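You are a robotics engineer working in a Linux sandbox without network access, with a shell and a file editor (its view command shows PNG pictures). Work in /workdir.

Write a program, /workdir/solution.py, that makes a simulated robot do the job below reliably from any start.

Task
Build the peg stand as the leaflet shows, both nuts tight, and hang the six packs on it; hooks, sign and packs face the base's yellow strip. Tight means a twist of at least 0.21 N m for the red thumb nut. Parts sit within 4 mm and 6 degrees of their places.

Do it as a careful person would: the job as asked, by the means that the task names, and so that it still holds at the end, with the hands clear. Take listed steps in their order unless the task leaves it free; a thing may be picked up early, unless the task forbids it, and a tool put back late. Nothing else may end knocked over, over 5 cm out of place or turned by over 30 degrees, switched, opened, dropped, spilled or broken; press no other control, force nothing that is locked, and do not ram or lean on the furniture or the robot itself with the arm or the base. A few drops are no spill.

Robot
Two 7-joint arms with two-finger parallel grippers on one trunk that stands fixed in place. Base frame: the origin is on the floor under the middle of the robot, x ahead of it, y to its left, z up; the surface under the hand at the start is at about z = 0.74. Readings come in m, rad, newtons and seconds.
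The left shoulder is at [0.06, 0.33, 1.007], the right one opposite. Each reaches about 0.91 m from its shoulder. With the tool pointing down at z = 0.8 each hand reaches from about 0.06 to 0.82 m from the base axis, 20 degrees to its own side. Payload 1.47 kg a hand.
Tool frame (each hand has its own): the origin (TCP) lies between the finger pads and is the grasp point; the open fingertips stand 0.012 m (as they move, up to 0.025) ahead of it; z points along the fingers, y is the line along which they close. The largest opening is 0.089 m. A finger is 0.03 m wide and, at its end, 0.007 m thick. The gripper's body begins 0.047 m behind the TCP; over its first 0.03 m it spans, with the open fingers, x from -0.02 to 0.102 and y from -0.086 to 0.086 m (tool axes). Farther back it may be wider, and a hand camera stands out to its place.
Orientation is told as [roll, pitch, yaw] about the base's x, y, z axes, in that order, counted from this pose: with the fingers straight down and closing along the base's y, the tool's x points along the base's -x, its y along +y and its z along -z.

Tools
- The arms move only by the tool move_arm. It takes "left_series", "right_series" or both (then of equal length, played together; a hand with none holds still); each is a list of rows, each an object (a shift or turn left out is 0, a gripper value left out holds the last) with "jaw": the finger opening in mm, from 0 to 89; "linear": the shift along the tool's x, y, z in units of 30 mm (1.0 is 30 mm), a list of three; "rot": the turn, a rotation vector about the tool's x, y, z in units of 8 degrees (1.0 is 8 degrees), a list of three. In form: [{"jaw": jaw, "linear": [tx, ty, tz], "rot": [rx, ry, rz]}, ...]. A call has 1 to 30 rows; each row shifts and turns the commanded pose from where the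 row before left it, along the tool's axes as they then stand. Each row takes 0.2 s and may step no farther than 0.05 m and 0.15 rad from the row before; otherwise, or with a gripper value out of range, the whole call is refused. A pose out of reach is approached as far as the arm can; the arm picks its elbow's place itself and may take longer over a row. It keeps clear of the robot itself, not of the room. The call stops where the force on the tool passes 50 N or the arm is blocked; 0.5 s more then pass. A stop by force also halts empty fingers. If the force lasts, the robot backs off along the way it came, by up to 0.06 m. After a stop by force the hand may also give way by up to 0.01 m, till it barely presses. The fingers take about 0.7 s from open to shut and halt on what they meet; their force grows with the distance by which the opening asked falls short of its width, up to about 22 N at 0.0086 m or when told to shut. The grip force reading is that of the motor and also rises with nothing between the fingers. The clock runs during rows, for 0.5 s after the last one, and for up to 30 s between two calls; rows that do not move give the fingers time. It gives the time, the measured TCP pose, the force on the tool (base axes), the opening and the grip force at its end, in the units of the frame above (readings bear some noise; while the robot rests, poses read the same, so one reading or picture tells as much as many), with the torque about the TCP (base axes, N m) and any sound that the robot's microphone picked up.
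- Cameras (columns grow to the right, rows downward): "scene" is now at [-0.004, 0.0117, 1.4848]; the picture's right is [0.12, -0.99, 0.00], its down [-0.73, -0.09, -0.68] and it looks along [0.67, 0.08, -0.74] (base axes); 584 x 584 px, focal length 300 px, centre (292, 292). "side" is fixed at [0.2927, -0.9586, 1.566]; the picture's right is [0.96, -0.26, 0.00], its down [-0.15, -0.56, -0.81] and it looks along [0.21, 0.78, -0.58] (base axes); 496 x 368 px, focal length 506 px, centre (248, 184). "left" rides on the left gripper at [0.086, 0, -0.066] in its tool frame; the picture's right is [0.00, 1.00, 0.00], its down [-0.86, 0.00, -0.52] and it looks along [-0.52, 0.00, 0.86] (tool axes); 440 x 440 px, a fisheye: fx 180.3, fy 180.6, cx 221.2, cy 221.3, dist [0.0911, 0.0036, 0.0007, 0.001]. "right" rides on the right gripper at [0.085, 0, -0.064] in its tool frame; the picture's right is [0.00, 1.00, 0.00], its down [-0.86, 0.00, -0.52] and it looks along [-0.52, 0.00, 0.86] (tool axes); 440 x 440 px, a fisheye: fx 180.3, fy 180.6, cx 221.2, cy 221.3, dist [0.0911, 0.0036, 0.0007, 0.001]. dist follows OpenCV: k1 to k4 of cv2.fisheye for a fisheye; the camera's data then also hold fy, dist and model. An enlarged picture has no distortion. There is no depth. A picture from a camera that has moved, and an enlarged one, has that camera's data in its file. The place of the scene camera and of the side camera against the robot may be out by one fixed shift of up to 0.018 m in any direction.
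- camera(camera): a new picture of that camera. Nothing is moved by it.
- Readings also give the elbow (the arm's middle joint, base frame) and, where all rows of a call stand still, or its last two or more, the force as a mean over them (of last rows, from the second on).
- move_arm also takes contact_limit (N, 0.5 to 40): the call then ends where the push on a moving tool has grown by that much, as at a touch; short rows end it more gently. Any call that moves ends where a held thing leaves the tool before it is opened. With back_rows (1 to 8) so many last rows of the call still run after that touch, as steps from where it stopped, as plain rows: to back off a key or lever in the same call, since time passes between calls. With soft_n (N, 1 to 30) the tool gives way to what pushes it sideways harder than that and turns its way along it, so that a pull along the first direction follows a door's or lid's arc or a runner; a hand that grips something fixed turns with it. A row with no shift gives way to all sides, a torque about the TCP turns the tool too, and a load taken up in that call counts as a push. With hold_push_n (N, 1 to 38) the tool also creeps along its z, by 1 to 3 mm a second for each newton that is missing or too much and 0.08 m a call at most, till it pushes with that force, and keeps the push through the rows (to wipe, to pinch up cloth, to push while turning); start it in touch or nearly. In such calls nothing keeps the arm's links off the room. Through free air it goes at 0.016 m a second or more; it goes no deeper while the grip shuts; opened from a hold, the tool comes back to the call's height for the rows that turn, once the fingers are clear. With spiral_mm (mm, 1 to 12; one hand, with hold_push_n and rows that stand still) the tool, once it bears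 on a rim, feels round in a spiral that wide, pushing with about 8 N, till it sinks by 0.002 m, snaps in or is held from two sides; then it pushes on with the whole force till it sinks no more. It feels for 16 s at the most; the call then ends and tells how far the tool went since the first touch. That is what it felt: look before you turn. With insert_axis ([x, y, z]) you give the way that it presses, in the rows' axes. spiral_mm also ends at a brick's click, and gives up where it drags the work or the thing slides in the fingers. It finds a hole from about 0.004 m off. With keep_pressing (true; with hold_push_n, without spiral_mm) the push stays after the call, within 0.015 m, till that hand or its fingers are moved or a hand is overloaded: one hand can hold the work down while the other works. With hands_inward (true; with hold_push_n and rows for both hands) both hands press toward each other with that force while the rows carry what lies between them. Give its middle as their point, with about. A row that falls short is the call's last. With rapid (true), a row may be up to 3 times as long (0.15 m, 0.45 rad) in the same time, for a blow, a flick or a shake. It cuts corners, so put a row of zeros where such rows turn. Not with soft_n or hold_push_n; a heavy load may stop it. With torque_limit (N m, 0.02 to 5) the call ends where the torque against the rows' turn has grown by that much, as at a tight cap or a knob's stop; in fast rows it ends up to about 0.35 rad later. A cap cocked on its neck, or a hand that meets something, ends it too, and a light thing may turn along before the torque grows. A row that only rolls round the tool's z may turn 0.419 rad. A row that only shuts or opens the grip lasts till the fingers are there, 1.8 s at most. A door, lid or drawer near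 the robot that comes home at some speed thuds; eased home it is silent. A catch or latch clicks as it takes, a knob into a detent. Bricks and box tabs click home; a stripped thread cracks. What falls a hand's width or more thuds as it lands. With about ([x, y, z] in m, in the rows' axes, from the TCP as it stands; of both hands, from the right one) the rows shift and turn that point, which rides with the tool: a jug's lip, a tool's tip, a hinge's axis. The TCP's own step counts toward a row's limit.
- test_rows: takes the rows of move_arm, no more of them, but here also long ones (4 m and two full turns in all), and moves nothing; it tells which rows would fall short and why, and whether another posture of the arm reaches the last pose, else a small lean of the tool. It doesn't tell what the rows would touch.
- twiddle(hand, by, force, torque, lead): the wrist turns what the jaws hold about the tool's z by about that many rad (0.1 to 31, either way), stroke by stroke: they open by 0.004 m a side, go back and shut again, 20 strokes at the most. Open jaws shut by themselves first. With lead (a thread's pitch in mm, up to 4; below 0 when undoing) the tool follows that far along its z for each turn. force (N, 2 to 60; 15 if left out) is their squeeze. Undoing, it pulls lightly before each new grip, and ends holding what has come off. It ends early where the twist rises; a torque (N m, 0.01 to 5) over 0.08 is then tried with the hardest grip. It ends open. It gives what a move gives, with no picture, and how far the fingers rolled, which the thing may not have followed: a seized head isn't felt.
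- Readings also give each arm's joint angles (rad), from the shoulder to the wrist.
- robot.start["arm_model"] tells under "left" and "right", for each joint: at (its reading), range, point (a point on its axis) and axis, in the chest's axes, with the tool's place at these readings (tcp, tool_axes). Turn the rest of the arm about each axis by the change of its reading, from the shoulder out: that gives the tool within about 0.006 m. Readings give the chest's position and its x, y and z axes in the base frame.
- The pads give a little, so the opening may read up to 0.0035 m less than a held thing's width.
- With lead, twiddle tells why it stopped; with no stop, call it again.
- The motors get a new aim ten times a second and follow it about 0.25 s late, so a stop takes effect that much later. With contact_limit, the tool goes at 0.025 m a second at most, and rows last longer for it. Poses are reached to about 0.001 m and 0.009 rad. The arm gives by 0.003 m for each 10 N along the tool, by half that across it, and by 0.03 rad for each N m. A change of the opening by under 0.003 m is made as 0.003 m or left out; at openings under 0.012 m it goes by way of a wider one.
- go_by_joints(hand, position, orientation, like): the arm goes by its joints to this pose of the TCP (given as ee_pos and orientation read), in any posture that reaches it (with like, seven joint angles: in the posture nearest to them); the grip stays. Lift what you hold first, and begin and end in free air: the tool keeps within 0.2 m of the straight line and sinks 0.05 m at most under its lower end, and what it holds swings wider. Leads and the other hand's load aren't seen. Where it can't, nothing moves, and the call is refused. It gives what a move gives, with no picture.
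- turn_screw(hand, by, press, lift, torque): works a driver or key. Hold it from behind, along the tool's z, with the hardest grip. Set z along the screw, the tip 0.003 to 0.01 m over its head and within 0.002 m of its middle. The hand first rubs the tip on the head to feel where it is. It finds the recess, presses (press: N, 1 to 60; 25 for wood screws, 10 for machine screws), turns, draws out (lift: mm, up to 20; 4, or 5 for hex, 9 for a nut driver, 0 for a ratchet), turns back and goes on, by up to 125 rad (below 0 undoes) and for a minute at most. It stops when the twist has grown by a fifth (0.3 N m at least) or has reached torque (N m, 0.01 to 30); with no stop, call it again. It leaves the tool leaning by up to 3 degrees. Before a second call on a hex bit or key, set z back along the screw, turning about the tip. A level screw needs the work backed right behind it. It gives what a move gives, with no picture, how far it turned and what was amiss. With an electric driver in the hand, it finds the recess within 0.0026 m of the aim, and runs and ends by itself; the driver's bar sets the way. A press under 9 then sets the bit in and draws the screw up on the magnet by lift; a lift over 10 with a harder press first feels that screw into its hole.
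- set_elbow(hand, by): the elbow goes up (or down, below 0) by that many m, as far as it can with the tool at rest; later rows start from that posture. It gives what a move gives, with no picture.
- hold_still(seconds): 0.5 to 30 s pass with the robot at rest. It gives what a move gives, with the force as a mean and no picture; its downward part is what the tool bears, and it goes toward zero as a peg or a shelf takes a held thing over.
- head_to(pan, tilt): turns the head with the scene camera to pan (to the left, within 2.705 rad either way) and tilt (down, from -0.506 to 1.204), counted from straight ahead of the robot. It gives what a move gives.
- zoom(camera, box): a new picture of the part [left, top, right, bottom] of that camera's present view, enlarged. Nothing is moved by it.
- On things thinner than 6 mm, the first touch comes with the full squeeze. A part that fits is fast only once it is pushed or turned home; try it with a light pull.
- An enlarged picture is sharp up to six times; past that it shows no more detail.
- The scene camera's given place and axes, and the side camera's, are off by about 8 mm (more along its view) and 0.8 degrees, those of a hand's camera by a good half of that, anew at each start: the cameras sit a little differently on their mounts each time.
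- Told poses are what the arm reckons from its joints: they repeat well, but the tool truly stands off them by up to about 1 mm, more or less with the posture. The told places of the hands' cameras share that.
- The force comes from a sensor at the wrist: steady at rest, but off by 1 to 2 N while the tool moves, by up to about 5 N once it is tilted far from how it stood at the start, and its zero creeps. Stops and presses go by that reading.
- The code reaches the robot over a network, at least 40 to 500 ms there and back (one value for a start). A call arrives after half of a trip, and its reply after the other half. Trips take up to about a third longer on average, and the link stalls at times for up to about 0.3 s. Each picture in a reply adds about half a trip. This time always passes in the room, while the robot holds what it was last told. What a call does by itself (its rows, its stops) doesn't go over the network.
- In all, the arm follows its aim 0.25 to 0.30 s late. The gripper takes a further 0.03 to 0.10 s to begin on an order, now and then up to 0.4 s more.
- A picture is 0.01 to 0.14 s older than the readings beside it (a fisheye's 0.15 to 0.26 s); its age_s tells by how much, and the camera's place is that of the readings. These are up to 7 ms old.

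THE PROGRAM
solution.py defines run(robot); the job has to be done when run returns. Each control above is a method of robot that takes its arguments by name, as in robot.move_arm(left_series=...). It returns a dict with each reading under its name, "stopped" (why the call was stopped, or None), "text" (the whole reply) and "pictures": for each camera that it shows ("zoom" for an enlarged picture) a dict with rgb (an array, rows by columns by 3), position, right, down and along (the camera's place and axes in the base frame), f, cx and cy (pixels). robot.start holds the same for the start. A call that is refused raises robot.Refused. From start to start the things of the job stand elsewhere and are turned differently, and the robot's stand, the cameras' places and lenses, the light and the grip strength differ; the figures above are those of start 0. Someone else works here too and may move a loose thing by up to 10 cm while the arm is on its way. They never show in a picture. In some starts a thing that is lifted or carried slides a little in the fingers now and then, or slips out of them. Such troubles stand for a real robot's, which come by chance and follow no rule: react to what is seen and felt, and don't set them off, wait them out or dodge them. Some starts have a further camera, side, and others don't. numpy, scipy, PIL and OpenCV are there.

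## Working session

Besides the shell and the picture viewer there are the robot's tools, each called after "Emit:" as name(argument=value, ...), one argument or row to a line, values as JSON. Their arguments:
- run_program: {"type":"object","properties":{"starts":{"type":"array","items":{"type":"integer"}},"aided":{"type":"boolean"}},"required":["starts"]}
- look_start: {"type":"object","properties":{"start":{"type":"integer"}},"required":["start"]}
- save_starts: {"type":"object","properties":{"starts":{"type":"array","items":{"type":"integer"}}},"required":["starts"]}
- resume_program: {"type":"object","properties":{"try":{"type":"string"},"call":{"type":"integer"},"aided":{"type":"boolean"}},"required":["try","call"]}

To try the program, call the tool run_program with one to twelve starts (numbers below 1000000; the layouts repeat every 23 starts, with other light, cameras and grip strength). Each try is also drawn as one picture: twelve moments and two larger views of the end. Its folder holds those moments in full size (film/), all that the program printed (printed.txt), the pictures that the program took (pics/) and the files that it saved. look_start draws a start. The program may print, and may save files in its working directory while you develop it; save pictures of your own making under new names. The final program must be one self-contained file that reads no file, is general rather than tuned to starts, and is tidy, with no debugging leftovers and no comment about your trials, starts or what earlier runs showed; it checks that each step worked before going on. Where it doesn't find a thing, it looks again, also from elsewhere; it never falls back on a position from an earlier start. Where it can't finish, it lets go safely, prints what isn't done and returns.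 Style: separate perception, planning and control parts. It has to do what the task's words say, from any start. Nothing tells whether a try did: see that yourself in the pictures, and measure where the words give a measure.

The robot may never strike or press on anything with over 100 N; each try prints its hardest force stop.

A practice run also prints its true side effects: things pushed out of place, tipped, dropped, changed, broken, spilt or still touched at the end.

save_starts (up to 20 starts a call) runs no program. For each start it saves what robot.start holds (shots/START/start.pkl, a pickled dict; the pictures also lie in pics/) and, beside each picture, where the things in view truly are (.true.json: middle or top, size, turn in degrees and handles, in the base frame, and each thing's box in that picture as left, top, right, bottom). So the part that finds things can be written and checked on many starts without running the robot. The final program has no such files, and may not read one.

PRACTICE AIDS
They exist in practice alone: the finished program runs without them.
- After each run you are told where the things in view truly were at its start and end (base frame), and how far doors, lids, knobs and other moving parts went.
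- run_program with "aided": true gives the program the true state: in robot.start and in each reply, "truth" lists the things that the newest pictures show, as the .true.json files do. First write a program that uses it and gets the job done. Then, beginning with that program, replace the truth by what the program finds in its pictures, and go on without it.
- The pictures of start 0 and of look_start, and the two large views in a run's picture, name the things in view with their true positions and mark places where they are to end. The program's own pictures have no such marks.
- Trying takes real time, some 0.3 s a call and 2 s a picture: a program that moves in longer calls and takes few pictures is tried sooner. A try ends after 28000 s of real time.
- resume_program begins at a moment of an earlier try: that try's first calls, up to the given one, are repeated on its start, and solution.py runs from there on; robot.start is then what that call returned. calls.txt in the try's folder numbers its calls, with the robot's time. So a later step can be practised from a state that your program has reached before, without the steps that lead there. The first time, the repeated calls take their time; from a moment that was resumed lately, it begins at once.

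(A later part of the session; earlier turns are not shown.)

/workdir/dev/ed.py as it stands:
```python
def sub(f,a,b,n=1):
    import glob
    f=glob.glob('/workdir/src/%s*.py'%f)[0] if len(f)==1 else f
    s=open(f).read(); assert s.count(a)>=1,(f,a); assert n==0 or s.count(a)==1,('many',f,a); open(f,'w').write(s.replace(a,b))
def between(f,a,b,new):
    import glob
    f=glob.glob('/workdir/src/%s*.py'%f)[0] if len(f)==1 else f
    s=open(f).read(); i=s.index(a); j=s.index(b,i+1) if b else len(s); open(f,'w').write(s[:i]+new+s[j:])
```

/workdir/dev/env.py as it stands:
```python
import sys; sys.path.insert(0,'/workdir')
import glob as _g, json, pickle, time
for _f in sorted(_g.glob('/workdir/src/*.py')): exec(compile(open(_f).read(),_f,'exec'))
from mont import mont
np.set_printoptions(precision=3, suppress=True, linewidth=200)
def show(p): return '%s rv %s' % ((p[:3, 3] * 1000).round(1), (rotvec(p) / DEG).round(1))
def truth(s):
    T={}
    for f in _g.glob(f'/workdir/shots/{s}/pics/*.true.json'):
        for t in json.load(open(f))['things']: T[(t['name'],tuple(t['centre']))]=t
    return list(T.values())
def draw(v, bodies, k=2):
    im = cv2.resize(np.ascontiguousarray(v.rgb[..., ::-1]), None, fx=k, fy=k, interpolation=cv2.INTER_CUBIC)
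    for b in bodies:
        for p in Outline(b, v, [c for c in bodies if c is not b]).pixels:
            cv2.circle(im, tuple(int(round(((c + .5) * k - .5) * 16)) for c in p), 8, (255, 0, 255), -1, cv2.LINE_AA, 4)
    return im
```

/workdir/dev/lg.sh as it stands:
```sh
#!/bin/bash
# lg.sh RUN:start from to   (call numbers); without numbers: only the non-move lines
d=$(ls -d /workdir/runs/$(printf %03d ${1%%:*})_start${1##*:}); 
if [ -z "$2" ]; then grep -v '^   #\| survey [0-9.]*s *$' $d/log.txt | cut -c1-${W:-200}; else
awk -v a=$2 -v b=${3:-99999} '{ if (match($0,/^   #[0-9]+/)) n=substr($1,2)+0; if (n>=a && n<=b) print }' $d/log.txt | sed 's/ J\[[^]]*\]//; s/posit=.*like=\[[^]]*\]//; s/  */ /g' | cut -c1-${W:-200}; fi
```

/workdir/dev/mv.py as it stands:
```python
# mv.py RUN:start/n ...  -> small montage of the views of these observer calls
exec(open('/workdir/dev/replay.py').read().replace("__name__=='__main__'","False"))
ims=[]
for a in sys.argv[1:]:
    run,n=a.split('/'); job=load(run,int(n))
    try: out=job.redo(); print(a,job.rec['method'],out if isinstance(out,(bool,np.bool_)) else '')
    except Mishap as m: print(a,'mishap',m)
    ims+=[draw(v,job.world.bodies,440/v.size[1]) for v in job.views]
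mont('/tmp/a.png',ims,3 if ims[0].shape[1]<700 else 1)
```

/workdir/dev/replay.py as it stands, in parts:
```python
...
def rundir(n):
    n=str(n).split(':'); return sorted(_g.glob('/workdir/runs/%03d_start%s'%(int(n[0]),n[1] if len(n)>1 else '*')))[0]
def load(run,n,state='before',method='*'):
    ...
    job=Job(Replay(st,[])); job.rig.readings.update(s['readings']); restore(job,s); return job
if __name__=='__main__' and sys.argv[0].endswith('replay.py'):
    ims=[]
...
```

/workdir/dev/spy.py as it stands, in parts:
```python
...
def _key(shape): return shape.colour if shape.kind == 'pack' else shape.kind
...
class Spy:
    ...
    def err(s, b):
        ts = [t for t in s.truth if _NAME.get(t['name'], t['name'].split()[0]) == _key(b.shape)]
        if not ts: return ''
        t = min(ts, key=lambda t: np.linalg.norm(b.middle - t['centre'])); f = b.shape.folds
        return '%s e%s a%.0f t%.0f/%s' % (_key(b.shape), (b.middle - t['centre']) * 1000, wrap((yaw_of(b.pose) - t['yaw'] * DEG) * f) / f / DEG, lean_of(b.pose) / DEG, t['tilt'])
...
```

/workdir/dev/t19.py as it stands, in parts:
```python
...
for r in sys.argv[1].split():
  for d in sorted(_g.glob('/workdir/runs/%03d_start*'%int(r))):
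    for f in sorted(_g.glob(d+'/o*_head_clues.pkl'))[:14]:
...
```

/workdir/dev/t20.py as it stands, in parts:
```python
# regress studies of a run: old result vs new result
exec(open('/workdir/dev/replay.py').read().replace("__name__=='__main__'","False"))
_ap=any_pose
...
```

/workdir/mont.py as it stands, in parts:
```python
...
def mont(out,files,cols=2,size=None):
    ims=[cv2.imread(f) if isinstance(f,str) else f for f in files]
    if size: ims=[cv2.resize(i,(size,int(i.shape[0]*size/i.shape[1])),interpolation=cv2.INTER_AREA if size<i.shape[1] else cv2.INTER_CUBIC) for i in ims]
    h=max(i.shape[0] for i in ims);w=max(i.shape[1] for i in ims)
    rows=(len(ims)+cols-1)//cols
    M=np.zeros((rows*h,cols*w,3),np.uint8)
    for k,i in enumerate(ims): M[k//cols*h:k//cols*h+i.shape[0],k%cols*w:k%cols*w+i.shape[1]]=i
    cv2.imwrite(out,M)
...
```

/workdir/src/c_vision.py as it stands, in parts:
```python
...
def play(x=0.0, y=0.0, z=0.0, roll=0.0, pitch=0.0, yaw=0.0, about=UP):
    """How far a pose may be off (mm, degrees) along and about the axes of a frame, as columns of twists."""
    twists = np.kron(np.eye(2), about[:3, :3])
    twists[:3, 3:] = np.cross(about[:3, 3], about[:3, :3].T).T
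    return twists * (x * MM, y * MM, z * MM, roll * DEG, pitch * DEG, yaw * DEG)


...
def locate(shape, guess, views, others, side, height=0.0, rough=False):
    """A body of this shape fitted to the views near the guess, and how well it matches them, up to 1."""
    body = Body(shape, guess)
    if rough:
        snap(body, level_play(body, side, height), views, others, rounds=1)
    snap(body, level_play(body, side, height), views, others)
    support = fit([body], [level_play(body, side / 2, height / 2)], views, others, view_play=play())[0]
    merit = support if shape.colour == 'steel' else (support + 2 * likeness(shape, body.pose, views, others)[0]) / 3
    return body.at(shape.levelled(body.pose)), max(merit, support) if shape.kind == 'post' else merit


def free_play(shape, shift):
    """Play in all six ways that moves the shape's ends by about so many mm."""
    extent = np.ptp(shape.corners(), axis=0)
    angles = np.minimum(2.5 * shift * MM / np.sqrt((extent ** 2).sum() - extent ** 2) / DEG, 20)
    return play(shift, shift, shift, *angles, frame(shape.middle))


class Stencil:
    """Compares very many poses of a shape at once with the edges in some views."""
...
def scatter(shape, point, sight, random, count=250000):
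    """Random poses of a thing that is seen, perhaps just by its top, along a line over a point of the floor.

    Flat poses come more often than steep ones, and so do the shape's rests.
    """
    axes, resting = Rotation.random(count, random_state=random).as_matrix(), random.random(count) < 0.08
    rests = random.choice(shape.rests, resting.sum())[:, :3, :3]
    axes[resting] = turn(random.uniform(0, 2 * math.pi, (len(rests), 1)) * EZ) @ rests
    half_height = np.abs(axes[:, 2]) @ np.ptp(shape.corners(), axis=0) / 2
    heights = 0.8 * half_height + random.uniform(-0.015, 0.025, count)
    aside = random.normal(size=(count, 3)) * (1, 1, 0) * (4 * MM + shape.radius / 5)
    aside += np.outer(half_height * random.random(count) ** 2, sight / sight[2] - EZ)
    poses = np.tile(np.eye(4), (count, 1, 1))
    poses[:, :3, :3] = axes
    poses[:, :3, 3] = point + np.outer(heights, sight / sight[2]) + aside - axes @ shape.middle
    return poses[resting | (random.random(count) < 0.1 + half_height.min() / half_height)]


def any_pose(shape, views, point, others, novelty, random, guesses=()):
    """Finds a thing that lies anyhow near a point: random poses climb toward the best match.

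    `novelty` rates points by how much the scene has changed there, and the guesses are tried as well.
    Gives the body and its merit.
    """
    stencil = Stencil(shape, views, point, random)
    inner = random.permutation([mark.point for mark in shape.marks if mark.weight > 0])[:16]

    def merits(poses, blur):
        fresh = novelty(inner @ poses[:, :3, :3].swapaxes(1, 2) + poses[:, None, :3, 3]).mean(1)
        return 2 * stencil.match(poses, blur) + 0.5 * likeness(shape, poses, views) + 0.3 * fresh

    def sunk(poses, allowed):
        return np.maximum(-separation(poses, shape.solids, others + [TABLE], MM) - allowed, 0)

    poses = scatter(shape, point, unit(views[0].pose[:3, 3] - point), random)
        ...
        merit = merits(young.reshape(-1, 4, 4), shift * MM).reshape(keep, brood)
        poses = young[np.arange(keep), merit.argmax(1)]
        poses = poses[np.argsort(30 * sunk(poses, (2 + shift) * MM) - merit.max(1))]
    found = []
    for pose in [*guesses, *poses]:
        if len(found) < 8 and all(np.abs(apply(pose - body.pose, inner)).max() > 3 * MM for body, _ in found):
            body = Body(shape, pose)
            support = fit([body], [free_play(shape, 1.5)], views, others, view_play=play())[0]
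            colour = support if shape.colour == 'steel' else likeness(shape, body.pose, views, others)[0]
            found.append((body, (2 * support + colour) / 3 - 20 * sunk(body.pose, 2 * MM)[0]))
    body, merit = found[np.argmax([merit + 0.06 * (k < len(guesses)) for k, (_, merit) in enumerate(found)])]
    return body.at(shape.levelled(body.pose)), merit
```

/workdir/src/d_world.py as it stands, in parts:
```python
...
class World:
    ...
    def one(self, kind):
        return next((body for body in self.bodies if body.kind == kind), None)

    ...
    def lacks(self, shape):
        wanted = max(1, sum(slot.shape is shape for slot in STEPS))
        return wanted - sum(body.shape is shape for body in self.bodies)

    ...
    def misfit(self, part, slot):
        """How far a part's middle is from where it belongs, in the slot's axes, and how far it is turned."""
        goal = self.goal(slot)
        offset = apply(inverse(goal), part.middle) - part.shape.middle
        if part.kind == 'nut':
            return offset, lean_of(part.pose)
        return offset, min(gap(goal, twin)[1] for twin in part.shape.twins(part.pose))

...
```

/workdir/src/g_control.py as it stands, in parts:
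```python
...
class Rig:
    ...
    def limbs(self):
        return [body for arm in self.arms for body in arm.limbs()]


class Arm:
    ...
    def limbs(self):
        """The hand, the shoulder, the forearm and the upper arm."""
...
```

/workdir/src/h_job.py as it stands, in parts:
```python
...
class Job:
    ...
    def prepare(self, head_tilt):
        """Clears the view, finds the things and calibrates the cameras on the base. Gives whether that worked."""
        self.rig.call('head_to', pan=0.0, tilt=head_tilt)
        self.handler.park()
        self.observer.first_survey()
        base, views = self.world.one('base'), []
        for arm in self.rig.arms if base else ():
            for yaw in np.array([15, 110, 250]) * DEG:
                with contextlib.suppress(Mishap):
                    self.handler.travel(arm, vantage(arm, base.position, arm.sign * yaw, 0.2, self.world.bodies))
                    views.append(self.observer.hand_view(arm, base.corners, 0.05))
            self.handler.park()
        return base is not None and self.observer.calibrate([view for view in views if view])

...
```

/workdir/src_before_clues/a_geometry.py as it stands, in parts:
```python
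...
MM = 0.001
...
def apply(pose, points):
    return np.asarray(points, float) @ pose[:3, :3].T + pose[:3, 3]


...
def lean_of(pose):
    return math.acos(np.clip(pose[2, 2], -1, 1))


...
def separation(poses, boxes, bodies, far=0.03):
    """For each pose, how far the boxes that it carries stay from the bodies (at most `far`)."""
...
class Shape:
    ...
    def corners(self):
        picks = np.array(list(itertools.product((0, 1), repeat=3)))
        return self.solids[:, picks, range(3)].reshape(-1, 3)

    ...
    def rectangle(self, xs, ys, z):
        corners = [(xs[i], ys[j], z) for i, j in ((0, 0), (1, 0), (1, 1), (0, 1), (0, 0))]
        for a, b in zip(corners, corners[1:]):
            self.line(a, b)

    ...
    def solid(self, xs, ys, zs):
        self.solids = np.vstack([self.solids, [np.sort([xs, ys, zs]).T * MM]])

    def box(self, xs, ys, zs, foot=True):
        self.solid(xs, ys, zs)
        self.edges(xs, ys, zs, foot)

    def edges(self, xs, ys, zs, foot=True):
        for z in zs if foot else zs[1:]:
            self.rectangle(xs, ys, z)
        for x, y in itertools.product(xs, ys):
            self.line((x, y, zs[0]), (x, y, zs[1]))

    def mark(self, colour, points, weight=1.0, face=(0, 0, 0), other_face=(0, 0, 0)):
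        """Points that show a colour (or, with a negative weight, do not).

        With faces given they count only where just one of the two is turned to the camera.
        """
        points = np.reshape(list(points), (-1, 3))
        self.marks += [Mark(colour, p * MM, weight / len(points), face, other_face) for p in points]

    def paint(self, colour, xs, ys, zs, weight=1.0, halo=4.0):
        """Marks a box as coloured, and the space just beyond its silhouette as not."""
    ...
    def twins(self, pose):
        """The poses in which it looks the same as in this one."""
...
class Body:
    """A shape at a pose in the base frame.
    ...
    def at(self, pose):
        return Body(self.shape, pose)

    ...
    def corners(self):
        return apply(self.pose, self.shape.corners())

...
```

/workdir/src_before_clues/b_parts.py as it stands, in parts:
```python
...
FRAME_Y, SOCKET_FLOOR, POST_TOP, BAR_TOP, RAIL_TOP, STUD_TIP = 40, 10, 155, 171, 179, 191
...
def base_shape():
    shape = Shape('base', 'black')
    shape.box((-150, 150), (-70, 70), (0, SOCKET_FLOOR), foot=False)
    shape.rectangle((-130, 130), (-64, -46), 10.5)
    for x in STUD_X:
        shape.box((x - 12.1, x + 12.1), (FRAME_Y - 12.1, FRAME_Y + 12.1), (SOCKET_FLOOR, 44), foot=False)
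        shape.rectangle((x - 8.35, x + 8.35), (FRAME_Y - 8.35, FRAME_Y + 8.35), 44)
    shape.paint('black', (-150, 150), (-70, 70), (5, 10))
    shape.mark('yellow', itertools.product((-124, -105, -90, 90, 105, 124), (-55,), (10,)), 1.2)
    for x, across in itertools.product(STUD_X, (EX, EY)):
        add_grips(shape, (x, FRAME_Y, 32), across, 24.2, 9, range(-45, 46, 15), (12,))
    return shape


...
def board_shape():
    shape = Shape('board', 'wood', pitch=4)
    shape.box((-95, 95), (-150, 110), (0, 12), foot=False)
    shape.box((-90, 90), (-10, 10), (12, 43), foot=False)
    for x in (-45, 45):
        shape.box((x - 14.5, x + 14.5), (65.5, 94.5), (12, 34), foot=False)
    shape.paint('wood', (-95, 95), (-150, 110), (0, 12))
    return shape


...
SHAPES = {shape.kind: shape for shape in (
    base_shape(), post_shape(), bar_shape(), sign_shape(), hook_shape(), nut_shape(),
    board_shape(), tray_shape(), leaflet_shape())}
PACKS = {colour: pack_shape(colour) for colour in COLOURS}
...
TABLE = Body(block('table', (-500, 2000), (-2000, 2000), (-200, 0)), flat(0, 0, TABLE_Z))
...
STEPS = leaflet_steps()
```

```bash
cd /workdir && W=170 dev/lg.sh 29:423 135 172 | cut -c1-170; python3 dev/mv.py 29:423/148 2>&1 | tail -1
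```

```text
 #135 221s L 21 [590.7 93.6 980.5] y105 t0 F[ 0.1 -0.1 -1.6] w24.9 
 #136 222s L 3 conta=4 [589.5 93.5 967.7] y105 t0 F[-0.5 -0.6 -1.4] w24.9 
 o0136 align 1.1s slid[ 0.4 0.1 -0.7]/0 bar e[-0.4 0. 0.6] a-0 t0/0; base e[-0.2 -0.2 -0. ] a-0 t0/0
 #142 225s L 2 conta=4 [589. 95.7 960.4] y105 t0 F[-0.3 -0.2 -1.8] w24.9 
 #143 226s L 1 conta=4 [589.3 95.3 961. ] y105 t1 F[-0.1 -0.5 -1.8] w24.9 
 #144 227s L 1 conta=4 [589.2 95.7 959.9] y105 t0 F[-0.1 -0.7 -1.4] w24.9 
 #145 229s L 8 conta=3 [589.4 95. 923.5] y105 t0 F[-0.5 -0.4 -1.3] w24.9 
 #146 230s L 6 conta=3 [590.2 94.9 922.3] y105 t0 F[-0.4 -0.8 -0.3] w24.9 row 3: TOUCH 
 #147 231s L 1 jaw41 [590.1 94.8 922.3] y105 t0 F[-0.4 -0.5 0.1] w40.8 
 #148 232s L 3 [589.8 94.9 950.1] y105 t0 F[ 0. -0.4 0. ] w40.8 
 o0148 seen_in 0.2s cross bar m0.44 off[ 1. -0. 0.9]/0 sits bar e[-0.3 -0. 0.9] a-0 t0/0
cross bar: the cross bar is not to be seen in its place
 MISHAP #150 Mishap('the cross bar is not to be seen in its place')
 #152 237s L 18 [ 467. 564.8 1068. ] y159 t0 F[-0.3 -0.6 -0.6] w40.8 
 o0152 survey 0.8s lack ['bar'] 
 o0154 head_clues 0.2s bar [[598, 95, 895], [312, -48, 740], [319, -229, 740], [325, 547, 740], [292, 126, 740]] lack ['bar'] 
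 #157 242s L 12 [ 574.3 47.2 1107.8] y90 t0 F[-0.1 0.2 0.4] w40.8 
 #160 245s L 11 [ 530.3 94.8 1108.1] y-0 t0 F[-0.4 -0.8 0. ] w40.8 
 #163 252s L 30 [ 562.8 127.3 1108.2] y127 t0 F[-0.3 -1.2 0.2] w40.8 
 #164 259s L 30 [ 594.3 159.6 1107.5] y-107 t0 F[-0.3 -0.6 -0.2] w40.8 
 #165 260s L 4 [ 599.1 164.2 1107.2] y-90 t0 F[-0.7 -0.6 0. ] w40.8 
 o0166 study 6.4s bar at [598.8 95.8 895.9]: True bar e[0.4 0.4 0.6] a-0 t1/0
 #168 270s L 13 [ 466.1 564.8 1068.4] y-43 t0 F[-0.2 -0.6 0.4] w40.8 
 #169 272s L go_by_joints [ 467.3 565.1 1067. ] y-43 t0 F[-0.4 -0.4 -0.3] w40.8 
== cross bar #169 272s cpu 47s
 #170 273s L go_by_joints [ 467.3 565. 1067. ] y-43 t0 F[-0.7 -0.4 -0.1] w40.8 
 o0170 survey 0.8s 
== hook for the green packs #172 273s cpu 48s
 HOP left hook [480.7 365.5 783.3] y-91 l1 -> [569.1 172.3 911. ] y-75 l0 slot grip [ 0. 0. 17.1] y0 t0 w26 c0.0 cpu 48
29:423/148 seen_in 
```

View /tmp/a.png

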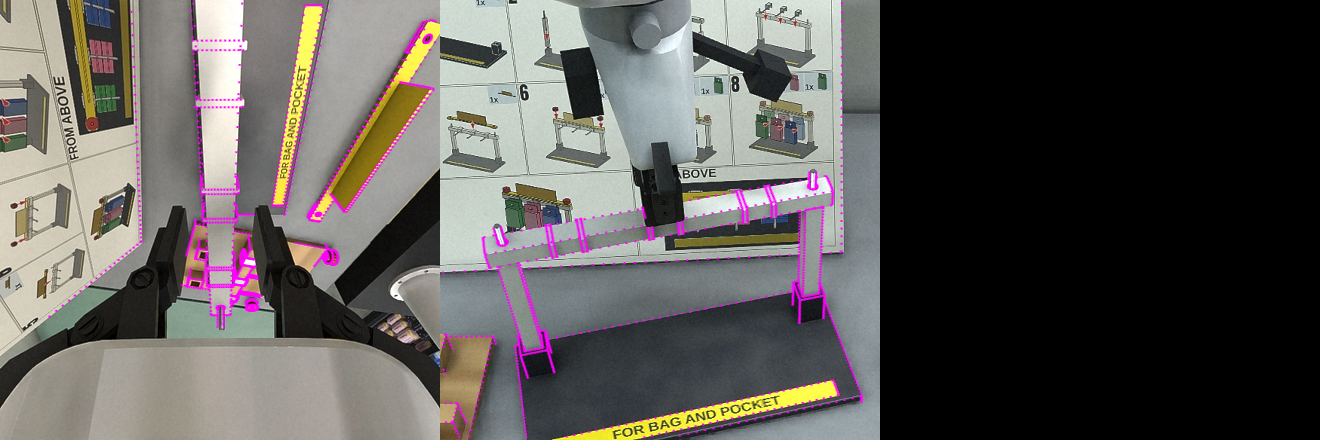

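```bash
cd /workdir && cat > dev/t21.py <<'EOF'
exec(open('/workdir/dev/replay.py').read().replace("__name__=='__main__'","False"))
_fit,_lk=fit,likeness; L={}
def fit(*a,**k): L['s']=r=_fit(*a,**k); return r
def likeness(*a,**k): L['c']=r=_lk(*a,**k); return r
res=collections.defaultdict(list)
for r in sys.argv[1].split():
  for d in sorted(_g.glob('/workdir/runs/%03d_start*'%int(r))):
    for f in sorted(_g.glob(d+'/o*_seen_in.pkl')):
        run='%s:%s'%(r,d.split('start')[1]); n=int(f.split('/o')[-1][:4])
        rec=pickle.load(open(f,'rb')); kind=STEPS[rec['args'][2][1]].shape.kind
        if kind not in sys.argv[2].split(): continue
        try: job=load(run,n,method='seen_in'); b,m=job.redo()
        except Exception as e: continue
        res[kind].append((m,L['s'][0],L['c'][0],run,n))
for k,v in res.items():
    v.sort(); print(k,len(v),'support min %.2f med %.2f'%(min(x[1] for x in v),np.median([x[1] for x in v])))
    for x in v[:5]: print('   m%.2f s%.2f c%.2f %s/%d'%x)
EOF
timeout 570 python3 dev/t21.py "25 26 27 28 29" "bar post sign hook nut"
```

```text
post 51 support min 0.57 med 0.83
   m0.57 s0.57 c0.16 29:420/2142
   m0.60 s0.60 c0.47 26:334/181
   m0.63 s0.63 c0.20 27:346/166
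   m0.63 s0.63 c0.38 28:417/136
   m0.63 s0.63 c0.32 26:332/137
bar 24 support min 0.51 med 0.63
   m0.44 s0.66 c0.33 29:423/148
   m0.52 s0.63 c0.47 28:414/168
   m0.55 s0.66 c0.50 29:418/185
   m0.57 s0.59 c0.56 26:335/273
   m0.58 s0.57 c0.59 28:416/260
hook 74 support min 0.64 med 0.81
   m0.64 s0.64 c1.00 27:366/407
   m0.66 s0.66 c0.97 28:424/223
   m0.69 s0.69 c0.99 28:416/317
   m0.70 s0.70 c0.94 27:366/233
   m0.70 s0.70 c0.93 26:332/230
sign 23 support min 0.83 med 0.92
   m0.69 s0.92 c0.57 29:420/2530
   m0.69 s0.88 c0.60 26:335/395
   m0.70 s0.92 c0.59 28:422/305
   m0.70 s0.88 c0.61 27:364/283
   m0.71 s0.89 c0.62 29:426/500
nut 45 support min 0.62 med 0.79
   m0.77 s0.76 c0.78 29:426/571
   m0.78 s0.82 c0.76 27:367/398
   m0.81 s0.77 c0.83 27:364/316
   m0.81 s0.66 c0.88 28:416/441
   m0.81 s0.76 c0.84 27:346/615
```

```bash
cd /workdir && python3 - <<'EOF'
exec(open('dev/ed.py').read())
sub('c', "max(merit, support) if shape.kind == 'post' else merit", "max(merit, support) if shape.kind in ('post', 'bar') else merit")
EOF
cat > dev/t22.py <<'EOF'
exec(open('/workdir/dev/replay.py').read().replace("__name__=='__main__'","False"))
_ap=any_pose
def any_pose(*a,**k):
    global LAST; LAST=_ap(*a,**k); return LAST
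for a in sys.argv[1:]:
    run,n=a.split('/'); job=load(run,int(n),method='study'); others=list(job.world.bodies); out=job.redo(); b,m=LAST
    s=fit([b.at(b.pose)],[free_play(b.shape,0.5)],job.views,others,view_play=play())[0]; c=likeness(b.shape,b.pose,job.views,others)[0]
    print(a,bool(out),'m%.2f s%.2f c%.2f'%(m,s,c),job.spy.err(b),flush=True)
EOF
grep -E "study .* (post|bar) at" runs/02[5-9]*/log.txt | grep True | cut -c1-140; (OMP_NUM_THREADS=1 python3 dev/t22.py 29:420/2116 29:420/2215 29:423/166 29:418/126 29:426/209 29:420/233 29:420/221 29:420/245 29:420/257 > /tmp/r1.txt &); OMP_NUM_THREADS=1 python3 dev/t22.py 29:420/269 29:420/284 29:420/296 29:420/317 29:420/336 29:420/348 $(grep -E "study .* post at" runs/029_start420/log.txt | sed -n '12,18p' | awk '{sub("o0*","",$1); printf "29:420/%d ", $1}'); cat /tmp/r1.txt
```

```text
runs/026_start335/log.txt: o0245 study 5.5s bar at [434.3 -87.1 740. ]: True  bar e[-0.  -0.7  0.5] a1 t1/0
runs/027_start366/log.txt: o0175 study 7.5s bar at [508.8  67.7 740. ]: True  bar e[0.2 0.4 0.8] a0 t0/0
runs/028_start416/log.txt: o0210 study 7.3s post at [ 440.  -135.4  740. ]: True  post e[ 0.5 -0.6 -0. ] a-23 t90/90
runs/029_start418/log.txt: o0126 study 5.9s post at [557.8 173.4 752. ]: True  post e[ 0.8 -0.7  0.8] a-44 t90/90
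runs/029_start420/log.txt: o2116 study 7.5s post at [492.1 221.6 740. ]: True  post e[0.  0.5 1.7] a0 t0/0
runs/029_start420/log.txt: o2215 study 7.5s post at [463.   19.9 750. ]: True  post e[-0.4  1.6  1.9] a-5 t0/0
runs/029_start423/log.txt: o0166 study 6.4s bar at [598.8  95.8 895.9]: True  bar e[0.4 0.4 0.6] a-0 t1/0
runs/029_start426/log.txt: o0209 study 5.4s bar at [567.  16. 750.]: True  bar e[-0.6 -0.2  0.8] a-0 t3/180
29:420/269 False m0.29 s0.29 c0.28 post e[-182.3   86.8  -72.7] a-19 t90/0
29:420/284 False m0.28 s0.35 c0.15 post e[ -9.6 365.  -66.8] a-9 t90/0
29:420/296 False m0.31 s0.37 c0.19 post e[-132.2   20.2  -76.1] a-9 t93/0
29:420/317 False m0.26 s0.30 c0.17 post e[-142.2  -74.5  -64.8] a3 t86/0
29:420/336 False m0.23 s0.31 c0.15 post e[-116.8  320.2  -18.2] a-8 t41/0
29:420/348 False m0.33 s0.33 c0.31 post e[-129.1   86.3  -56.6] a-11 t91/0
29:420/381 False m0.35 s0.65 c0.00 post e[ 101.9 -132.6  -75.4] a8 t90/0
29:420/397 False m0.24 s0.38 c-0.04 post e[ 70.2 355.  -79.4] a-11 t90/0
29:420/409 False m0.29 s0.46 c-0.03 post e[  5.  358.7 -79.9] a-4 t90/0
29:420/427 False m0.37 s0.37 c0.69 post e[-100.1   -9.2  -79.9] a-14 t90/0
29:420/440 False m0.37 s0.29 c0.55 post e[ -92.2 -117.9  -69.8] a-31 t85/0
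29:420/456 True m0.47 s0.40 c0.60 post e[-126.6 -114.5  -27.6] a13 t127/0
29:420/472 False m0.28 s0.26 c0.67 post e[-194.7  300.5  -11.3] a16 t26/0
29:420/2116 True m0.54 s0.72 c0.17 post e[0.2 0.6 4.5] a-1 t0/0
29:420/2215 True m0.49 s0.65 c0.20 post e[-0.5  1.7 -0.6] a-3 t0/0
29:423/166 True m0.46 s0.69 c0.61 bar e[0.4 0.4 0.6] a-0 t1/0
29:418/126 True m0.74 s0.71 c0.78 post e[ 0.8 -0.7  0.8] a-37 t90/90
29:426/209 True m0.71 s0.65 c0.82 bar e[-0.5 -0.2  0.8] a-0 t3/180
29:420/233 False m0.40 s0.51 c0.19 post e[ 0.6  0.1 19.1] a-1 t0/0
29:420/221 False m0.26 s0.31 c0.16 post e[-47.2 365.9 -79.9] a-8 t90/0
29:420/245 False m0.38 s0.45 c0.24 post e[ 27.8 317.  -15.5] a-15 t142/0
29:420/257 False m0.22 s0.31 c-0.03 post e[ -0.9 291.5 -80.2] a3 t90/0
```

```bash
cd /workdir && cat > /tmp/e4.py <<'EOF'
exec(open('dev/ed.py').read())
sub('a', '''    def mark(self, colour, points''', '''    def socket(self, x, y, outer, inner, zs):
        """An upright square tube."""
        self.edges((x - outer, x + outer), (y - outer, y + outer), zs, foot=False)
        self.rectangle((x - inner, x + inner), (y - inner, y + inner), zs[1])
        for side in (-1, 1):
            self.solid((x + side * inner, x + side * outer), (y - outer, y + outer), zs)
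            self.solid((x - outer, x + outer), (y + side * inner, y + side * outer), zs)

    def mark(self, colour, points''')
between('b', "        shape.box((x - 12.1, x + 12.1)", "    shape.paint('black', (-150", "        shape.socket(x, FRAME_Y, 12.1, 8.35, (SOCKET_FLOOR, 44))\n")
sub('b', "shape.box((x - 14.5, x + 14.5), (65.5, 94.5), (12, 34), foot=False)", "shape.socket(x, 80, 14.5, 8.5, (12, 34))")
sub('c', "separation(poses, shape.solids, others + [TABLE], MM) - allowed", "separation(poses, shape.solids, barriers, MM) - allowed")
sub('c', "    stencil = Stencil(shape, views, point, random)\n", "    stencil = Stencil(shape, views, point, random)\n    barriers = [TABLE] + [body for body in others if body.kind != 'post' or shape.kind == 'post']\n")
sub('c', "half_height * random.random(count) ** 2,", "half_height * random.uniform(-1, 1, count) ** 3,")
sub('c', "seen, perhaps just by its top, along", "seen, perhaps just by one end, along")
sub('c', '''            colour = support if shape.colour == 'steel' else likeness(shape, body.pose, views, others)[0]
''', '''            colour = likeness(shape, body.pose, views, others)[0]
            colour = {'steel': support, 'white': min(colour, support)}.get(shape.colour, colour)
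''')
EOF
python3 /tmp/e4.py; cat > /tmp/t.py <<'EOF'
exec(open('/workdir/dev/replay.py').read().replace("__name__=='__main__'","False"))
job=load('29:423',148,method='seen_in')
ims=[]
for run in ('29:423','29:418','29:421'):
    d=rundir(run); fs=sorted(_g.glob(d+'/o*_inspect.pkl'))
    for f in fs[:6]:
        n=int(f.split('/o')[-1][:4]); job=load(run,n,method='inspect')
        if job.args[1].kind=='post':
            job.redo(); v=job.views[0]; ims.append(draw(v,[job.world.one('board')],1.5)); break
mont('/tmp/a.png',ims,3)
EOF
python3 /tmp/t.py
```

```text
(no output)
```

View /tmp/a.png

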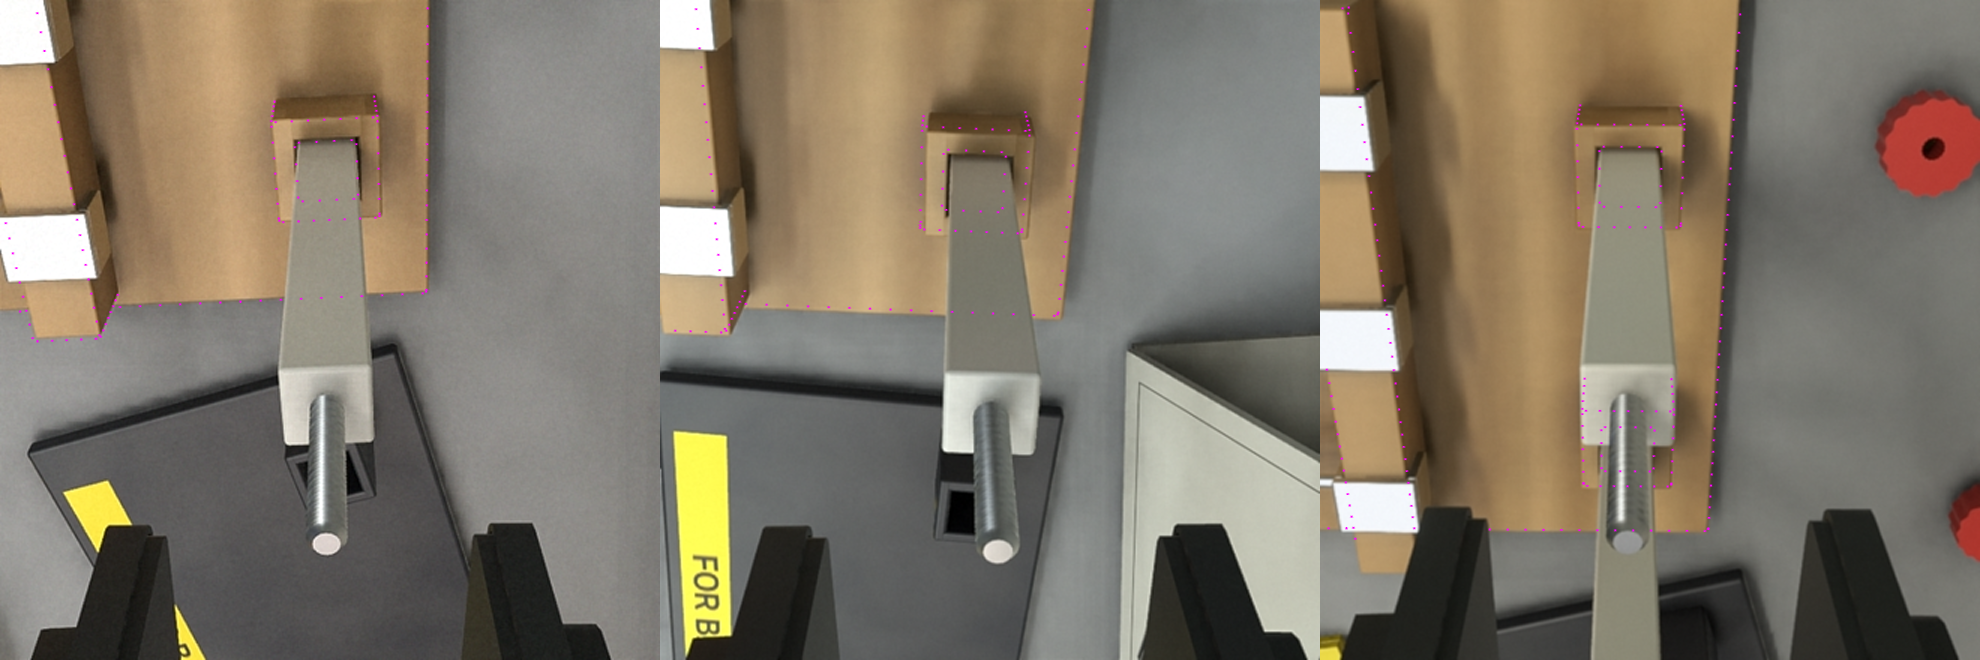

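```bash
cd /workdir && W=170 dev/lg.sh 29:420 2118 2166 | cut -c1-165; W=170 dev/lg.sh 29:420 2534 2550 | cut -c1-165
```

```text
 #2118 5138s L 7 [ 467.8 565.7 1067.6] y-55 t0 F[-0.8 -0.4 1.4] w38.1 
 #2119 5142s L go_by_joints [ 466.8 564.6 1067.1] y-55 t0 F[-0.8 -0.6 1.5] w38.1 
== right post #2119 5142s cpu 1010s
 HOP left post [468. 179.5 741.2] y-172 l0 -> [445.2 127.8 750. ] y-163 l0 slot grip [ 0. 0. 141.2] y0 t0 w16 c0.0 cpu 1011
 #2120 5142s L 1 jaw38 [ 466.9 564.6 1066.9] y-55 t0 F[-0.7 -0.6 1.5] w38.1 
 #2122 5147s L 17 [469.7 179.2 960.4] y-172 t0 F[-0.6 -0.4 1.7] w38.1 
 o2122 inspect 0.1s post e[-0.5 -0.7 1.1] a-2 t0/0
 #2125 5148s L 1 [467.3 179. 959.5] y-174 t0 F[-0.7 -0.6 1.6] w38.1 
 #2126 5152s L 16 conta=6 [468.2 177.1 880.6] y-174 t0 F[-0.8 -0.6 1.5] w38.1 
 #2127 5153s L 1 conta=6 [467. 178.5 881.8] y-174 t0 F[-0.7 -0.5 1.5] w38.1 
 #2128 5154s L 1 jaw0 [466.9 178.4 881.7] y-174 t0 F[-0.8 -0.5 1.4] w16.1 
 #2129 5156s L 4 [467.3 178.5 916.8] y-174 t0 F[-0.8 -0.5 0.4] w16.1 
 #2131 5158s L 5 [444.6 127.3 946.4] y-164 t0 F[-0.8 -0.3 0.8] w16.1 
 #2132 5159s L 3 conta=4 [445.7 129. 935.4] y-163 t0 F[-0.8 -0.5 0.6] w16.1 
 o2132 align 0.8s slid[ 0.3 -0. -0.3]/0 post e[-0.9 -0.1 0. ] a1 t0/0; base e[-1.4 0.7 -0. ] a-0 t0/0
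 #2137 5162s L 2 conta=4 [443.6 127. 928.7] y-164 t0 F[-0.8 -0.6 1.2] w16.1 
 #2138 5163s L 1 conta=4 [443.5 127.6 927.7] y-164 t0 F[-0.9 -0.4 0.8] w16.1 
 #2139 5165s L 7 conta=4 [444.7 127.8 899.1] y-163 t0 F[-0.2 -1.1 0.7] w16.1 row 7: TOUCH 
 #2140 5167s L 6 conta=8 [444.2 127.5 893.7] y-163 t0 F[-0.6 -1.9 0.3] w16.1 row 6: TOUCH 
 #2141 5168s L 1 jaw38 [444.6 128.5 894.9] y-163 t0 F[-1. -0.4 1.7] w38.1 
 #2142 5170s L 8 [444.5 128.4 971.6] y-163 t0 F[-0.8 -0.3 1.2] w38.1 
 o2142 seen_in 0.1s right post m0.57 off[-0.4 0.9 1.1]/7 OFF post e[-1.7 0.3 1.6] a-8 t0/0
 #2146 5174s L 12 [ 470.4 564.6 1069.2] y-106 t0 F[-0.6 -1. 1.9] w38.1 
 o2146 survey 1.0s hook e[5.4 2.2 0.5] a2 t4/1; hook e[4.9 2.2 0.5] a0 t1/1
== right post #2148 5174s cpu 1013s
 HOP left post [443.3 127.3 751.1] y99 l0 -> [444.1 127.9 750. ] y107 l0 slot grip [ 0. 0. 141.2] y0 t0 w16 c0.0 cpu 1013
 #2149 5176s L 1 jaw38 [ 470.3 564.6 1068.2] y-106 t0 F[-0.6 -0.8 1.6] w38.1 
 #2151 5183s L 28 [444.2 126.7 968.4] y100 t0 F[-0.6 -0.5 1.8] w38.1 
 o2151 inspect 0.1s post e[-1. 0.1 1.9] a-2 t0/0
 #2154 5184s L 1 [444.2 126.4 970. ] y105 t0 F[-0.7 -0.7 1.7] w38.1 
 #2155 5188s L 16 conta=6 [443.9 127.1 893.1] y105 t0 F[-0.5 -0.6 2. ] w38.1 
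 #2156 5190s L 1 jaw0 [444.1 127.2 893.3] y105 t0 F[ 0.3 -0.1 1.8] w16.1 
 #2157 5192s L 4 [444.3 126.9 928.7] y105 t0 F[-0.5 -0.6 3.7] w5.6 
right post: the post slipped
 MISHAP #2157 Mishap('the post slipped')
 #2158 5194s L 7 conta=8 [443.7 127.5 962.4] y105 t0 F[-0.7 -0.5 0.7] w5.6 
 #2160 5198s L 8 [395.4 9. 918.4] y90 t0 F[-0.8 -0.1 4.7] w5.6 
 #2161 5199s L 7 conta=4 [394.9 9. 918.3] y90 t1 F[-0.8 -1. 2.3] w5.6 row 2: TOUCH 
 #2162 5201s L 1 jaw38 [395. 9.5 919.5] y90 t0 F[-0.8 -0.6 1.7] w38.1 
 #2163 5203s L 8 [395. 9.8 996.7] y90 t0 F[-0.7 -0.5 1.7] w38.1 
 #2165 5208s L 13 [ 469. 564.5 1065.7] y164 t0 F[-0.8 -0.5 1.5] w38.1 
 o2165 survey 1.0s lack ['post'] hook e[5.4 2.2 0.5] a2 t4/1; hook e[4.9 2.2 0.5] a0 t1/1
 o2167 head_clues 0.2s post [[456, 10, 778], [460, 602, 740], [624, 647, 740], [463, 19, 750], [412, 467, 740]] lack ['post'] 
 #2534 5884s R 14 [ 467. -566. 1066.5] y40 t0 F[ 0. -0.5 1.5] w30.7 
 o2534 survey 0.7s nut e[ 9.3 -4. 1. ] a-8 t0/0
== left nut #2536 5884s cpu 1110s
 HOP left nut [535.3 256. 741. ] y99 l0 -> [ 518.5 -120.3 919. ] y106 l0 slot grip [ 0. 0. 28.] y0 t0 w28 c0.0 cpu 1110
 #2537 5887s L 1 jaw42 [ 467.1 565.2 1067.4] y-40 t0 F[-0.8 -0.4 2.3] w41.8 
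 #2539 5894s L 30 [534.6 255.3 996.9] y99 t0 F[-1.2 -0.1 2.9] w41.8 
 #2540 5895s L 6 [534. 255.3 794. ] y99 t0 F[-0.7 -0.1 2.5] w41.8 
 o2540 inspect 0.1s nut e[0. 1.4 0.5] a4 t0/0
 #2543 5897s L 1 [526. 261.6 794.1] y99 t0 F[-1.3 -0.2 2.7] w41.8 
 #2544 5899s L 6 conta=6 [526.6 261.9 775.8] y99 t0 F[-1.3 0. 3.3] w41.8 row 6: TOUCH 
left nut: the left hand was stopped
 MISHAP #2544 Mishap('the left hand was stopped')
 #2545 5901s L 6 conta=8 [526.5 261.4 805.8] y99 t0 F[-0.8 -0.1 2.5] w41.8 
 #2546 5903s L 7 conta=8 [526.9 261.7 836.3] y99 t0 F[-0.7 -0.2 2.4] w41.8 
 #2547 5905s L 7 conta=8 [526.6 261.8 865.8] y99 t0 F[-0.8 -0.1 2.6] w41.8 
 #2549 5908s L 9 [ 467.2 565.3 1067.1] y137 t0 F[-0.9 -0.2 2.5] w41.8 
 o2549 survey 0.7s lack ['nut'] 
 o2551 head_clues 0.2s nut [[532, 264, 740], [537, 267, 740]] lack ['nut'] 
```

```bash
cd /workdir && python3 - <<'EOF'
exec(open('dev/ed.py').read())
sub('d', """        if part.kind == 'nut':
            return offset, lean_of(part.pose)""", """        if part.kind in ('nut', 'post'):
            return offset, lean_of(part.pose)""")
EOF
W=170 dev/lg.sh 29:421 590 622 | cut -c1-260 | tail -22; W=170 dev/lg.sh 29:418 728 752 | cut -c1-260
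```

```text
 #603 1323s R 1 jaw67 [613.7 -98.7 885.8] y8 t25 F[-1.4 -0.9 -0.3] w66.7 
 #604 1325s R 6 [ 601.5 -100.3 940.9] y7 t25 F[-1.3 -0.7 0. ] w66.7 
 o0604 seen_in 0.2s rear blue m0.76 off[-0.3 -0.8 0.8]/1 sits blue e[ 0.1 -1. 0.5] a-0 t0/0
 #608 1330s R 16 [ 469.2 -565.7 1067.8] y-90 t0 F[-1.2 -0.4 -0.2] w66.7 
 o0608 survey 0.5s 
== front green pack #610 1330s cpu 108s
 HOP right green [ 445.2 -271.7 751.1] y-100 l90 -> [425. 0. 740.] y180 l0 table grip [ 0. 18.4 72.4] y-90 t56 w55 c1.4 cpu 113
 #611 1338s R 1 jaw63 [ 469.3 -565.5 1067.3] y-90 t0 F[-1. -0.4 0.2] w62.9 
 #612 test_rows: right hand would fall short: row 27, 28, 29 (row 27: the arm would meet the robot's body; short by 0.01 m and 0.035 rad; another posture of the arm reach
 #613 test_rows: right hand would fall short: row 28 (row 28: the arm would meet the robot's body; short by 0.012 m and 0.0 rad; another posture of the arm reaches the la
 #614 test_rows: right hand would fall short: row 28 (row 28: the arm would meet the robot's body; short by 0.012 m and 0.0 rad; another posture of the arm reaches the la
 #615 test_rows: right hand would fall short: row 28 (row 28: the arm would meet the robot's body; short by 0.01 m and 0.0 rad; another posture of the arm reaches the las
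 #616 test_rows: right hand would fall short: row 29 (row 29: the arm would meet the robot's body; short by 0.034 m and 0.0 rad; another posture of the arm reaches the la
 #617 test_rows: right hand would fall short: row 29 (row 29: the arm would meet the robot's body; short by 0.035 m and 0.0 rad; another posture of the arm reaches the la
 #618 test_rows: right hand would fall short: row 29 (row 29: the arm would meet the robot's body; short by 0.035 m and 0.0 rad; another posture of the arm reaches the la
 #619 test_rows: right hand would fall short: row 29 (row 29: the arm would meet the robot's body; short by 0.034 m and 0.0 rad; another posture of the arm reaches the la
 #620 test_rows: right hand would fall short: row 27, 28, 29 (row 27: the arm would meet the robot's body; short by 0.01 m and 0.035 rad; another posture of the arm reach
 #621 test_rows: right hand would fall short: row 27, 28, 29 (row 27: the arm would meet the robot's body; short by 0.01 m and 0.035 rad; another posture of the arm reach
front green pack: there is no way for the right hand
 MISHAP #621 Mishap('there is no way for the right hand')
 o0621 survey 0.4s lack ['green'] 
 o0623 head_clues 0.2s green [[398, -266, 740], [369, -257, 740]] lack ['green'] 
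 #728 1700s R 15 [ 466.7 -564.3 1066.5] y40 t0 F[ 1. -0.8 -0.5] w32.8 
== right nut #728 1700s cpu 227s
 HOP left nut [455.2 -72. 757.8] y145 l180 -> [354. -6.9 759. ] y-89 l90 table grip [ 13.2 0. -11.7] y180 t120 w28 c1.0 cpu 234
 #729 1709s L 1 jaw40 [ 465.9 564.8 1067.5] y-40 t0 F[ 0. 0.1 -0.3] w39.3 
 #731 1715s L 24 [434.7 -56.5 789.5] y145 t60 F[ 0.1 0.1 -0.4] w39.3 
 o0731 inspect 0.1s nut[457.3 -71.6 757.9] y-117 l180
 #734 1717s L 1 [435.6 -56.3 793.9] y145 t60 F[ 0.1 0. -0.4] w39.3 
 #735 1719s L 6 conta=6 [446.7 -64.3 768.7] y145 t60 F[-0.1 0.2 -0.3] w39.3 
 #736 1720s L 1 conta=6 [446.7 -64.3 770.2] y145 t60 F[ 0.1 0.2 -0.1] w39.3 
 #737 1721s L 1 conta=6 [446.4 -63.9 769.1] y145 t60 F[0.3 0.1 0. ] w39.3 
 #738 1723s L 1 jaw0 [446.4 -64. 769.2] y145 t60 F[ 0.3 0.3 -0.1] w27.3 
 #739 1724s L 4 [446.2 -62.9 804.3] y145 t60 F[ 0.3 0.1 -0.3] w27.3 
 #740 test_rows: left hand would fall short: row 7, 8, 9, 10, 11, 12, 13, 14, 15, 16, 17, 18, 19, 20, 21, 22, 23, 24 (row 7: joint 1 at its end (1 is at the shoulder); sh
 #741 test_rows: left hand would fall short: row 6, 7, 8, 9, 10, 11, 12, 13, 14, 15, 16, 17, 18, 19, 20, 21, 22, 23 (row 6: joint 1 at its end (1 is at the shoulder); sho
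 #742 test_rows: left hand would fall short: row 9, 10, 11, 12, 13, 14, 15, 16, 17, 18, 19, 20, 21, 22, 23, 24, 25, 26, 27, 28, 29 (row 9: joint 1 at its end (1 is at the
 #743 test_rows: left hand would fall short: row 8, 9, 10, 11, 12, 13, 14, 15, 16, 17, 18, 19, 20, 21, 22, 23, 24, 25, 26, 27, 28, 29 (row 8: joint 1 at its end (1 is at 
 #744 test_rows: left hand would fall short: row 21, 22, 23, 24, 25, 26, 27, 28, 29 (row 21: joint 1, 6 at its end (1 is at the shoulder); short by 0.004 m and 0.017 rad;
 #745 test_rows: left hand would fall short: row 11, 12, 13, 14, 15, 16, 17, 18, 19, 20, 21, 22, 23, 24, 25, 26, 27, 28, 29 (row 11: joint 1 at its end (1 is at the shoul
 #746 test_rows: left hand would fall short: row 22, 23, 24, 25, 26, 27, 28, 29 (row 22: joint 1, 6 at its end (1 is at the shoulder); short by 0.011 m and 0.07 rad; anot
 #747 test_rows: left hand would fall short: row 22, 23, 24, 25, 26, 27, 28, 29 (row 22: joint 1, 6 at its end (1 is at the shoulder); short by 0.004 m and 0.017 rad; ano
 #748 test_rows: left hand would fall short: row 6, 7, 8, 9, 10, 11, 12, 13, 14, 15, 16, 17, 18, 19, 20, 21, 22, 23 (row 6: joint 1 at its end (1 is at the shoulder); sho
 #749 test_rows: left hand would fall short: row 6, 7, 8, 9, 10, 11, 12, 13, 14, 15, 16, 17, 18, 19, 20, 21, 22, 23 (row 6: joint 1 at its end (1 is at the shoulder); sho
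right nut: there is no way for the left hand
 MISHAP #749 Mishap('there is no way for the left hand')
 #750 1731s L 8 conta=8 [446. -63.3 839.8] y145 t60 F[ 0.4 0.1 -0.2] w27.3 
 #751 test_rows: left hand would fall short: row 5, 11, 12, 13, 14, 15, 16, 17, 18, 19, 20, 21, 22, 23, 24, 25 (row 5: joint 1, 6 at its end (1 is at the shoulder); short
 #752 test_rows: left hand would fall short: row 9, 10, 11, 12, 13, 14, 15, 16, 17, 18, 19, 20, 21, 22, 23, 24, 25, 26, 27, 28 (row 9: joint 1 at its end (1 is at the sho
```

```bash
cd /workdir && cat > dev/t23.py <<'EOF'
exec(open('/workdir/dev/replay.py').read().replace("__name__=='__main__'","False"))
for r in sys.argv[1].split():
  for d in sorted(_g.glob('/workdir/runs/%03d_start*'%int(r))):
    run='%s:%s'%(r,d.split('start')[1])
    try:
        j0=load(run,'first_survey'); j0.redo(); l0=[_key(s) for s in [*SHAPES.values(),*PACKS.values()] if j0.world.lacks(s)>0]
        job=load(run,'calibrate'); job.observer.table.screens+=[b for b in job.rig.limbs() if b.kind=='shoulder']; ok=job.redo()
    except Exception as e: print(run,'ERR',repr(e)); continue
    old=[Body(SHAPES.get(k) or PACKS[k],p) for k,p,i in job.rec['after']['bodies']]
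    out=[]
    for b in old:
        ds=[min(np.abs(apply(t,b.shape.corners())-b.corners).max() for t in b.shape.twins(c.pose)) for c in job.world.bodies if c.shape is b.shape]
        if not ds or min(ds)>0.004: out.append('%s %s'%(_key(b.shape),'%.0f'%(min(ds)*1000) if ds else 'missing'))
    print(run,'layout',int(d.split('start')[1])%23,bool(ok),len(old),len(job.world.bodies),out,'first lacks',l0,flush=True)
EOF
(OMP_NUM_THREADS=1 timeout 570 python3 dev/t23.py "25 26 27" > /tmp/r1.txt 2>&1 &) ; OMP_NUM_THREADS=1 timeout 540 python3 dev/t23.py "28 29 24"; sleep 20; cat /tmp/r1.txt
```

```text
28:414 layout 0 True 17 17 [] first lacks ['nut']
28:416 layout 2 True 17 17 [] first lacks ['nut']
28:417 layout 3 True 17 17 [] first lacks ['nut']
28:422 layout 8 True 17 17 [] first lacks ['nut']
28:424 layout 10 True 17 17 [] first lacks ['nut']
28:425 layout 11 True 17 17 [] first lacks ['nut']
29:418 layout 4 True 17 17 [] first lacks ['nut']
29:419 layout 5 True 17 17 [] first lacks ['nut']
29:420 layout 6 True 17 17 [] first lacks ['nut']
29:421 layout 7 True 17 17 [] first lacks ['nut']
29:423 layout 9 True 17 17 [] first lacks ['nut']
29:426 layout 12 True 17 17 [] first lacks ['nut']
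24:300 ERR AttributeError("'NoneType' object has no attribute 'screens'")
24:301 ERR AttributeError("'NoneType' object has no attribute 'screens'")
24:302 ERR AttributeError("'NoneType' object has no attribute 'screens'")
24:305 ERR AttributeError("'NoneType' object has no attribute 'screens'")
24:307 ERR AttributeError("'NoneType' object has no attribute 'screens'")
24:309 ERR AttributeError("'NoneType' object has no attribute 'screens'")
25:300 layout 1 True 17 17 [] first lacks ['nut']
25:301 layout 2 True 17 17 [] first lacks ['nut']
25:302 layout 3 True 17 17 [] first lacks ['nut']
25:305 layout 6 True 17 17 [] first lacks ['nut']
25:307 layout 8 True 17 17 ['blue 4'] first lacks ['nut']
25:309 layout 10 True 17 17 [] first lacks ['nut']
26:329 layout 7 True 17 17 [] first lacks ['nut']
26:331 layout 9 True 17 17 [] first lacks ['nut']
26:332 layout 10 True 17 17 [] first lacks ['nut']
26:333 layout 11 True 17 17 [] first lacks ['nut']
26:334 layout 12 True 17 17 [] first lacks ['nut']
26:335 layout 13 True 17 17 [] first lacks ['hook', 'nut']
27:346 layout 1 True 17 17 [] first lacks ['nut']
27:360 layout 15 True 17 17 [] first lacks ['nut']
27:364 layout 19 True 17 17 [] first lacks ['nut']
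```

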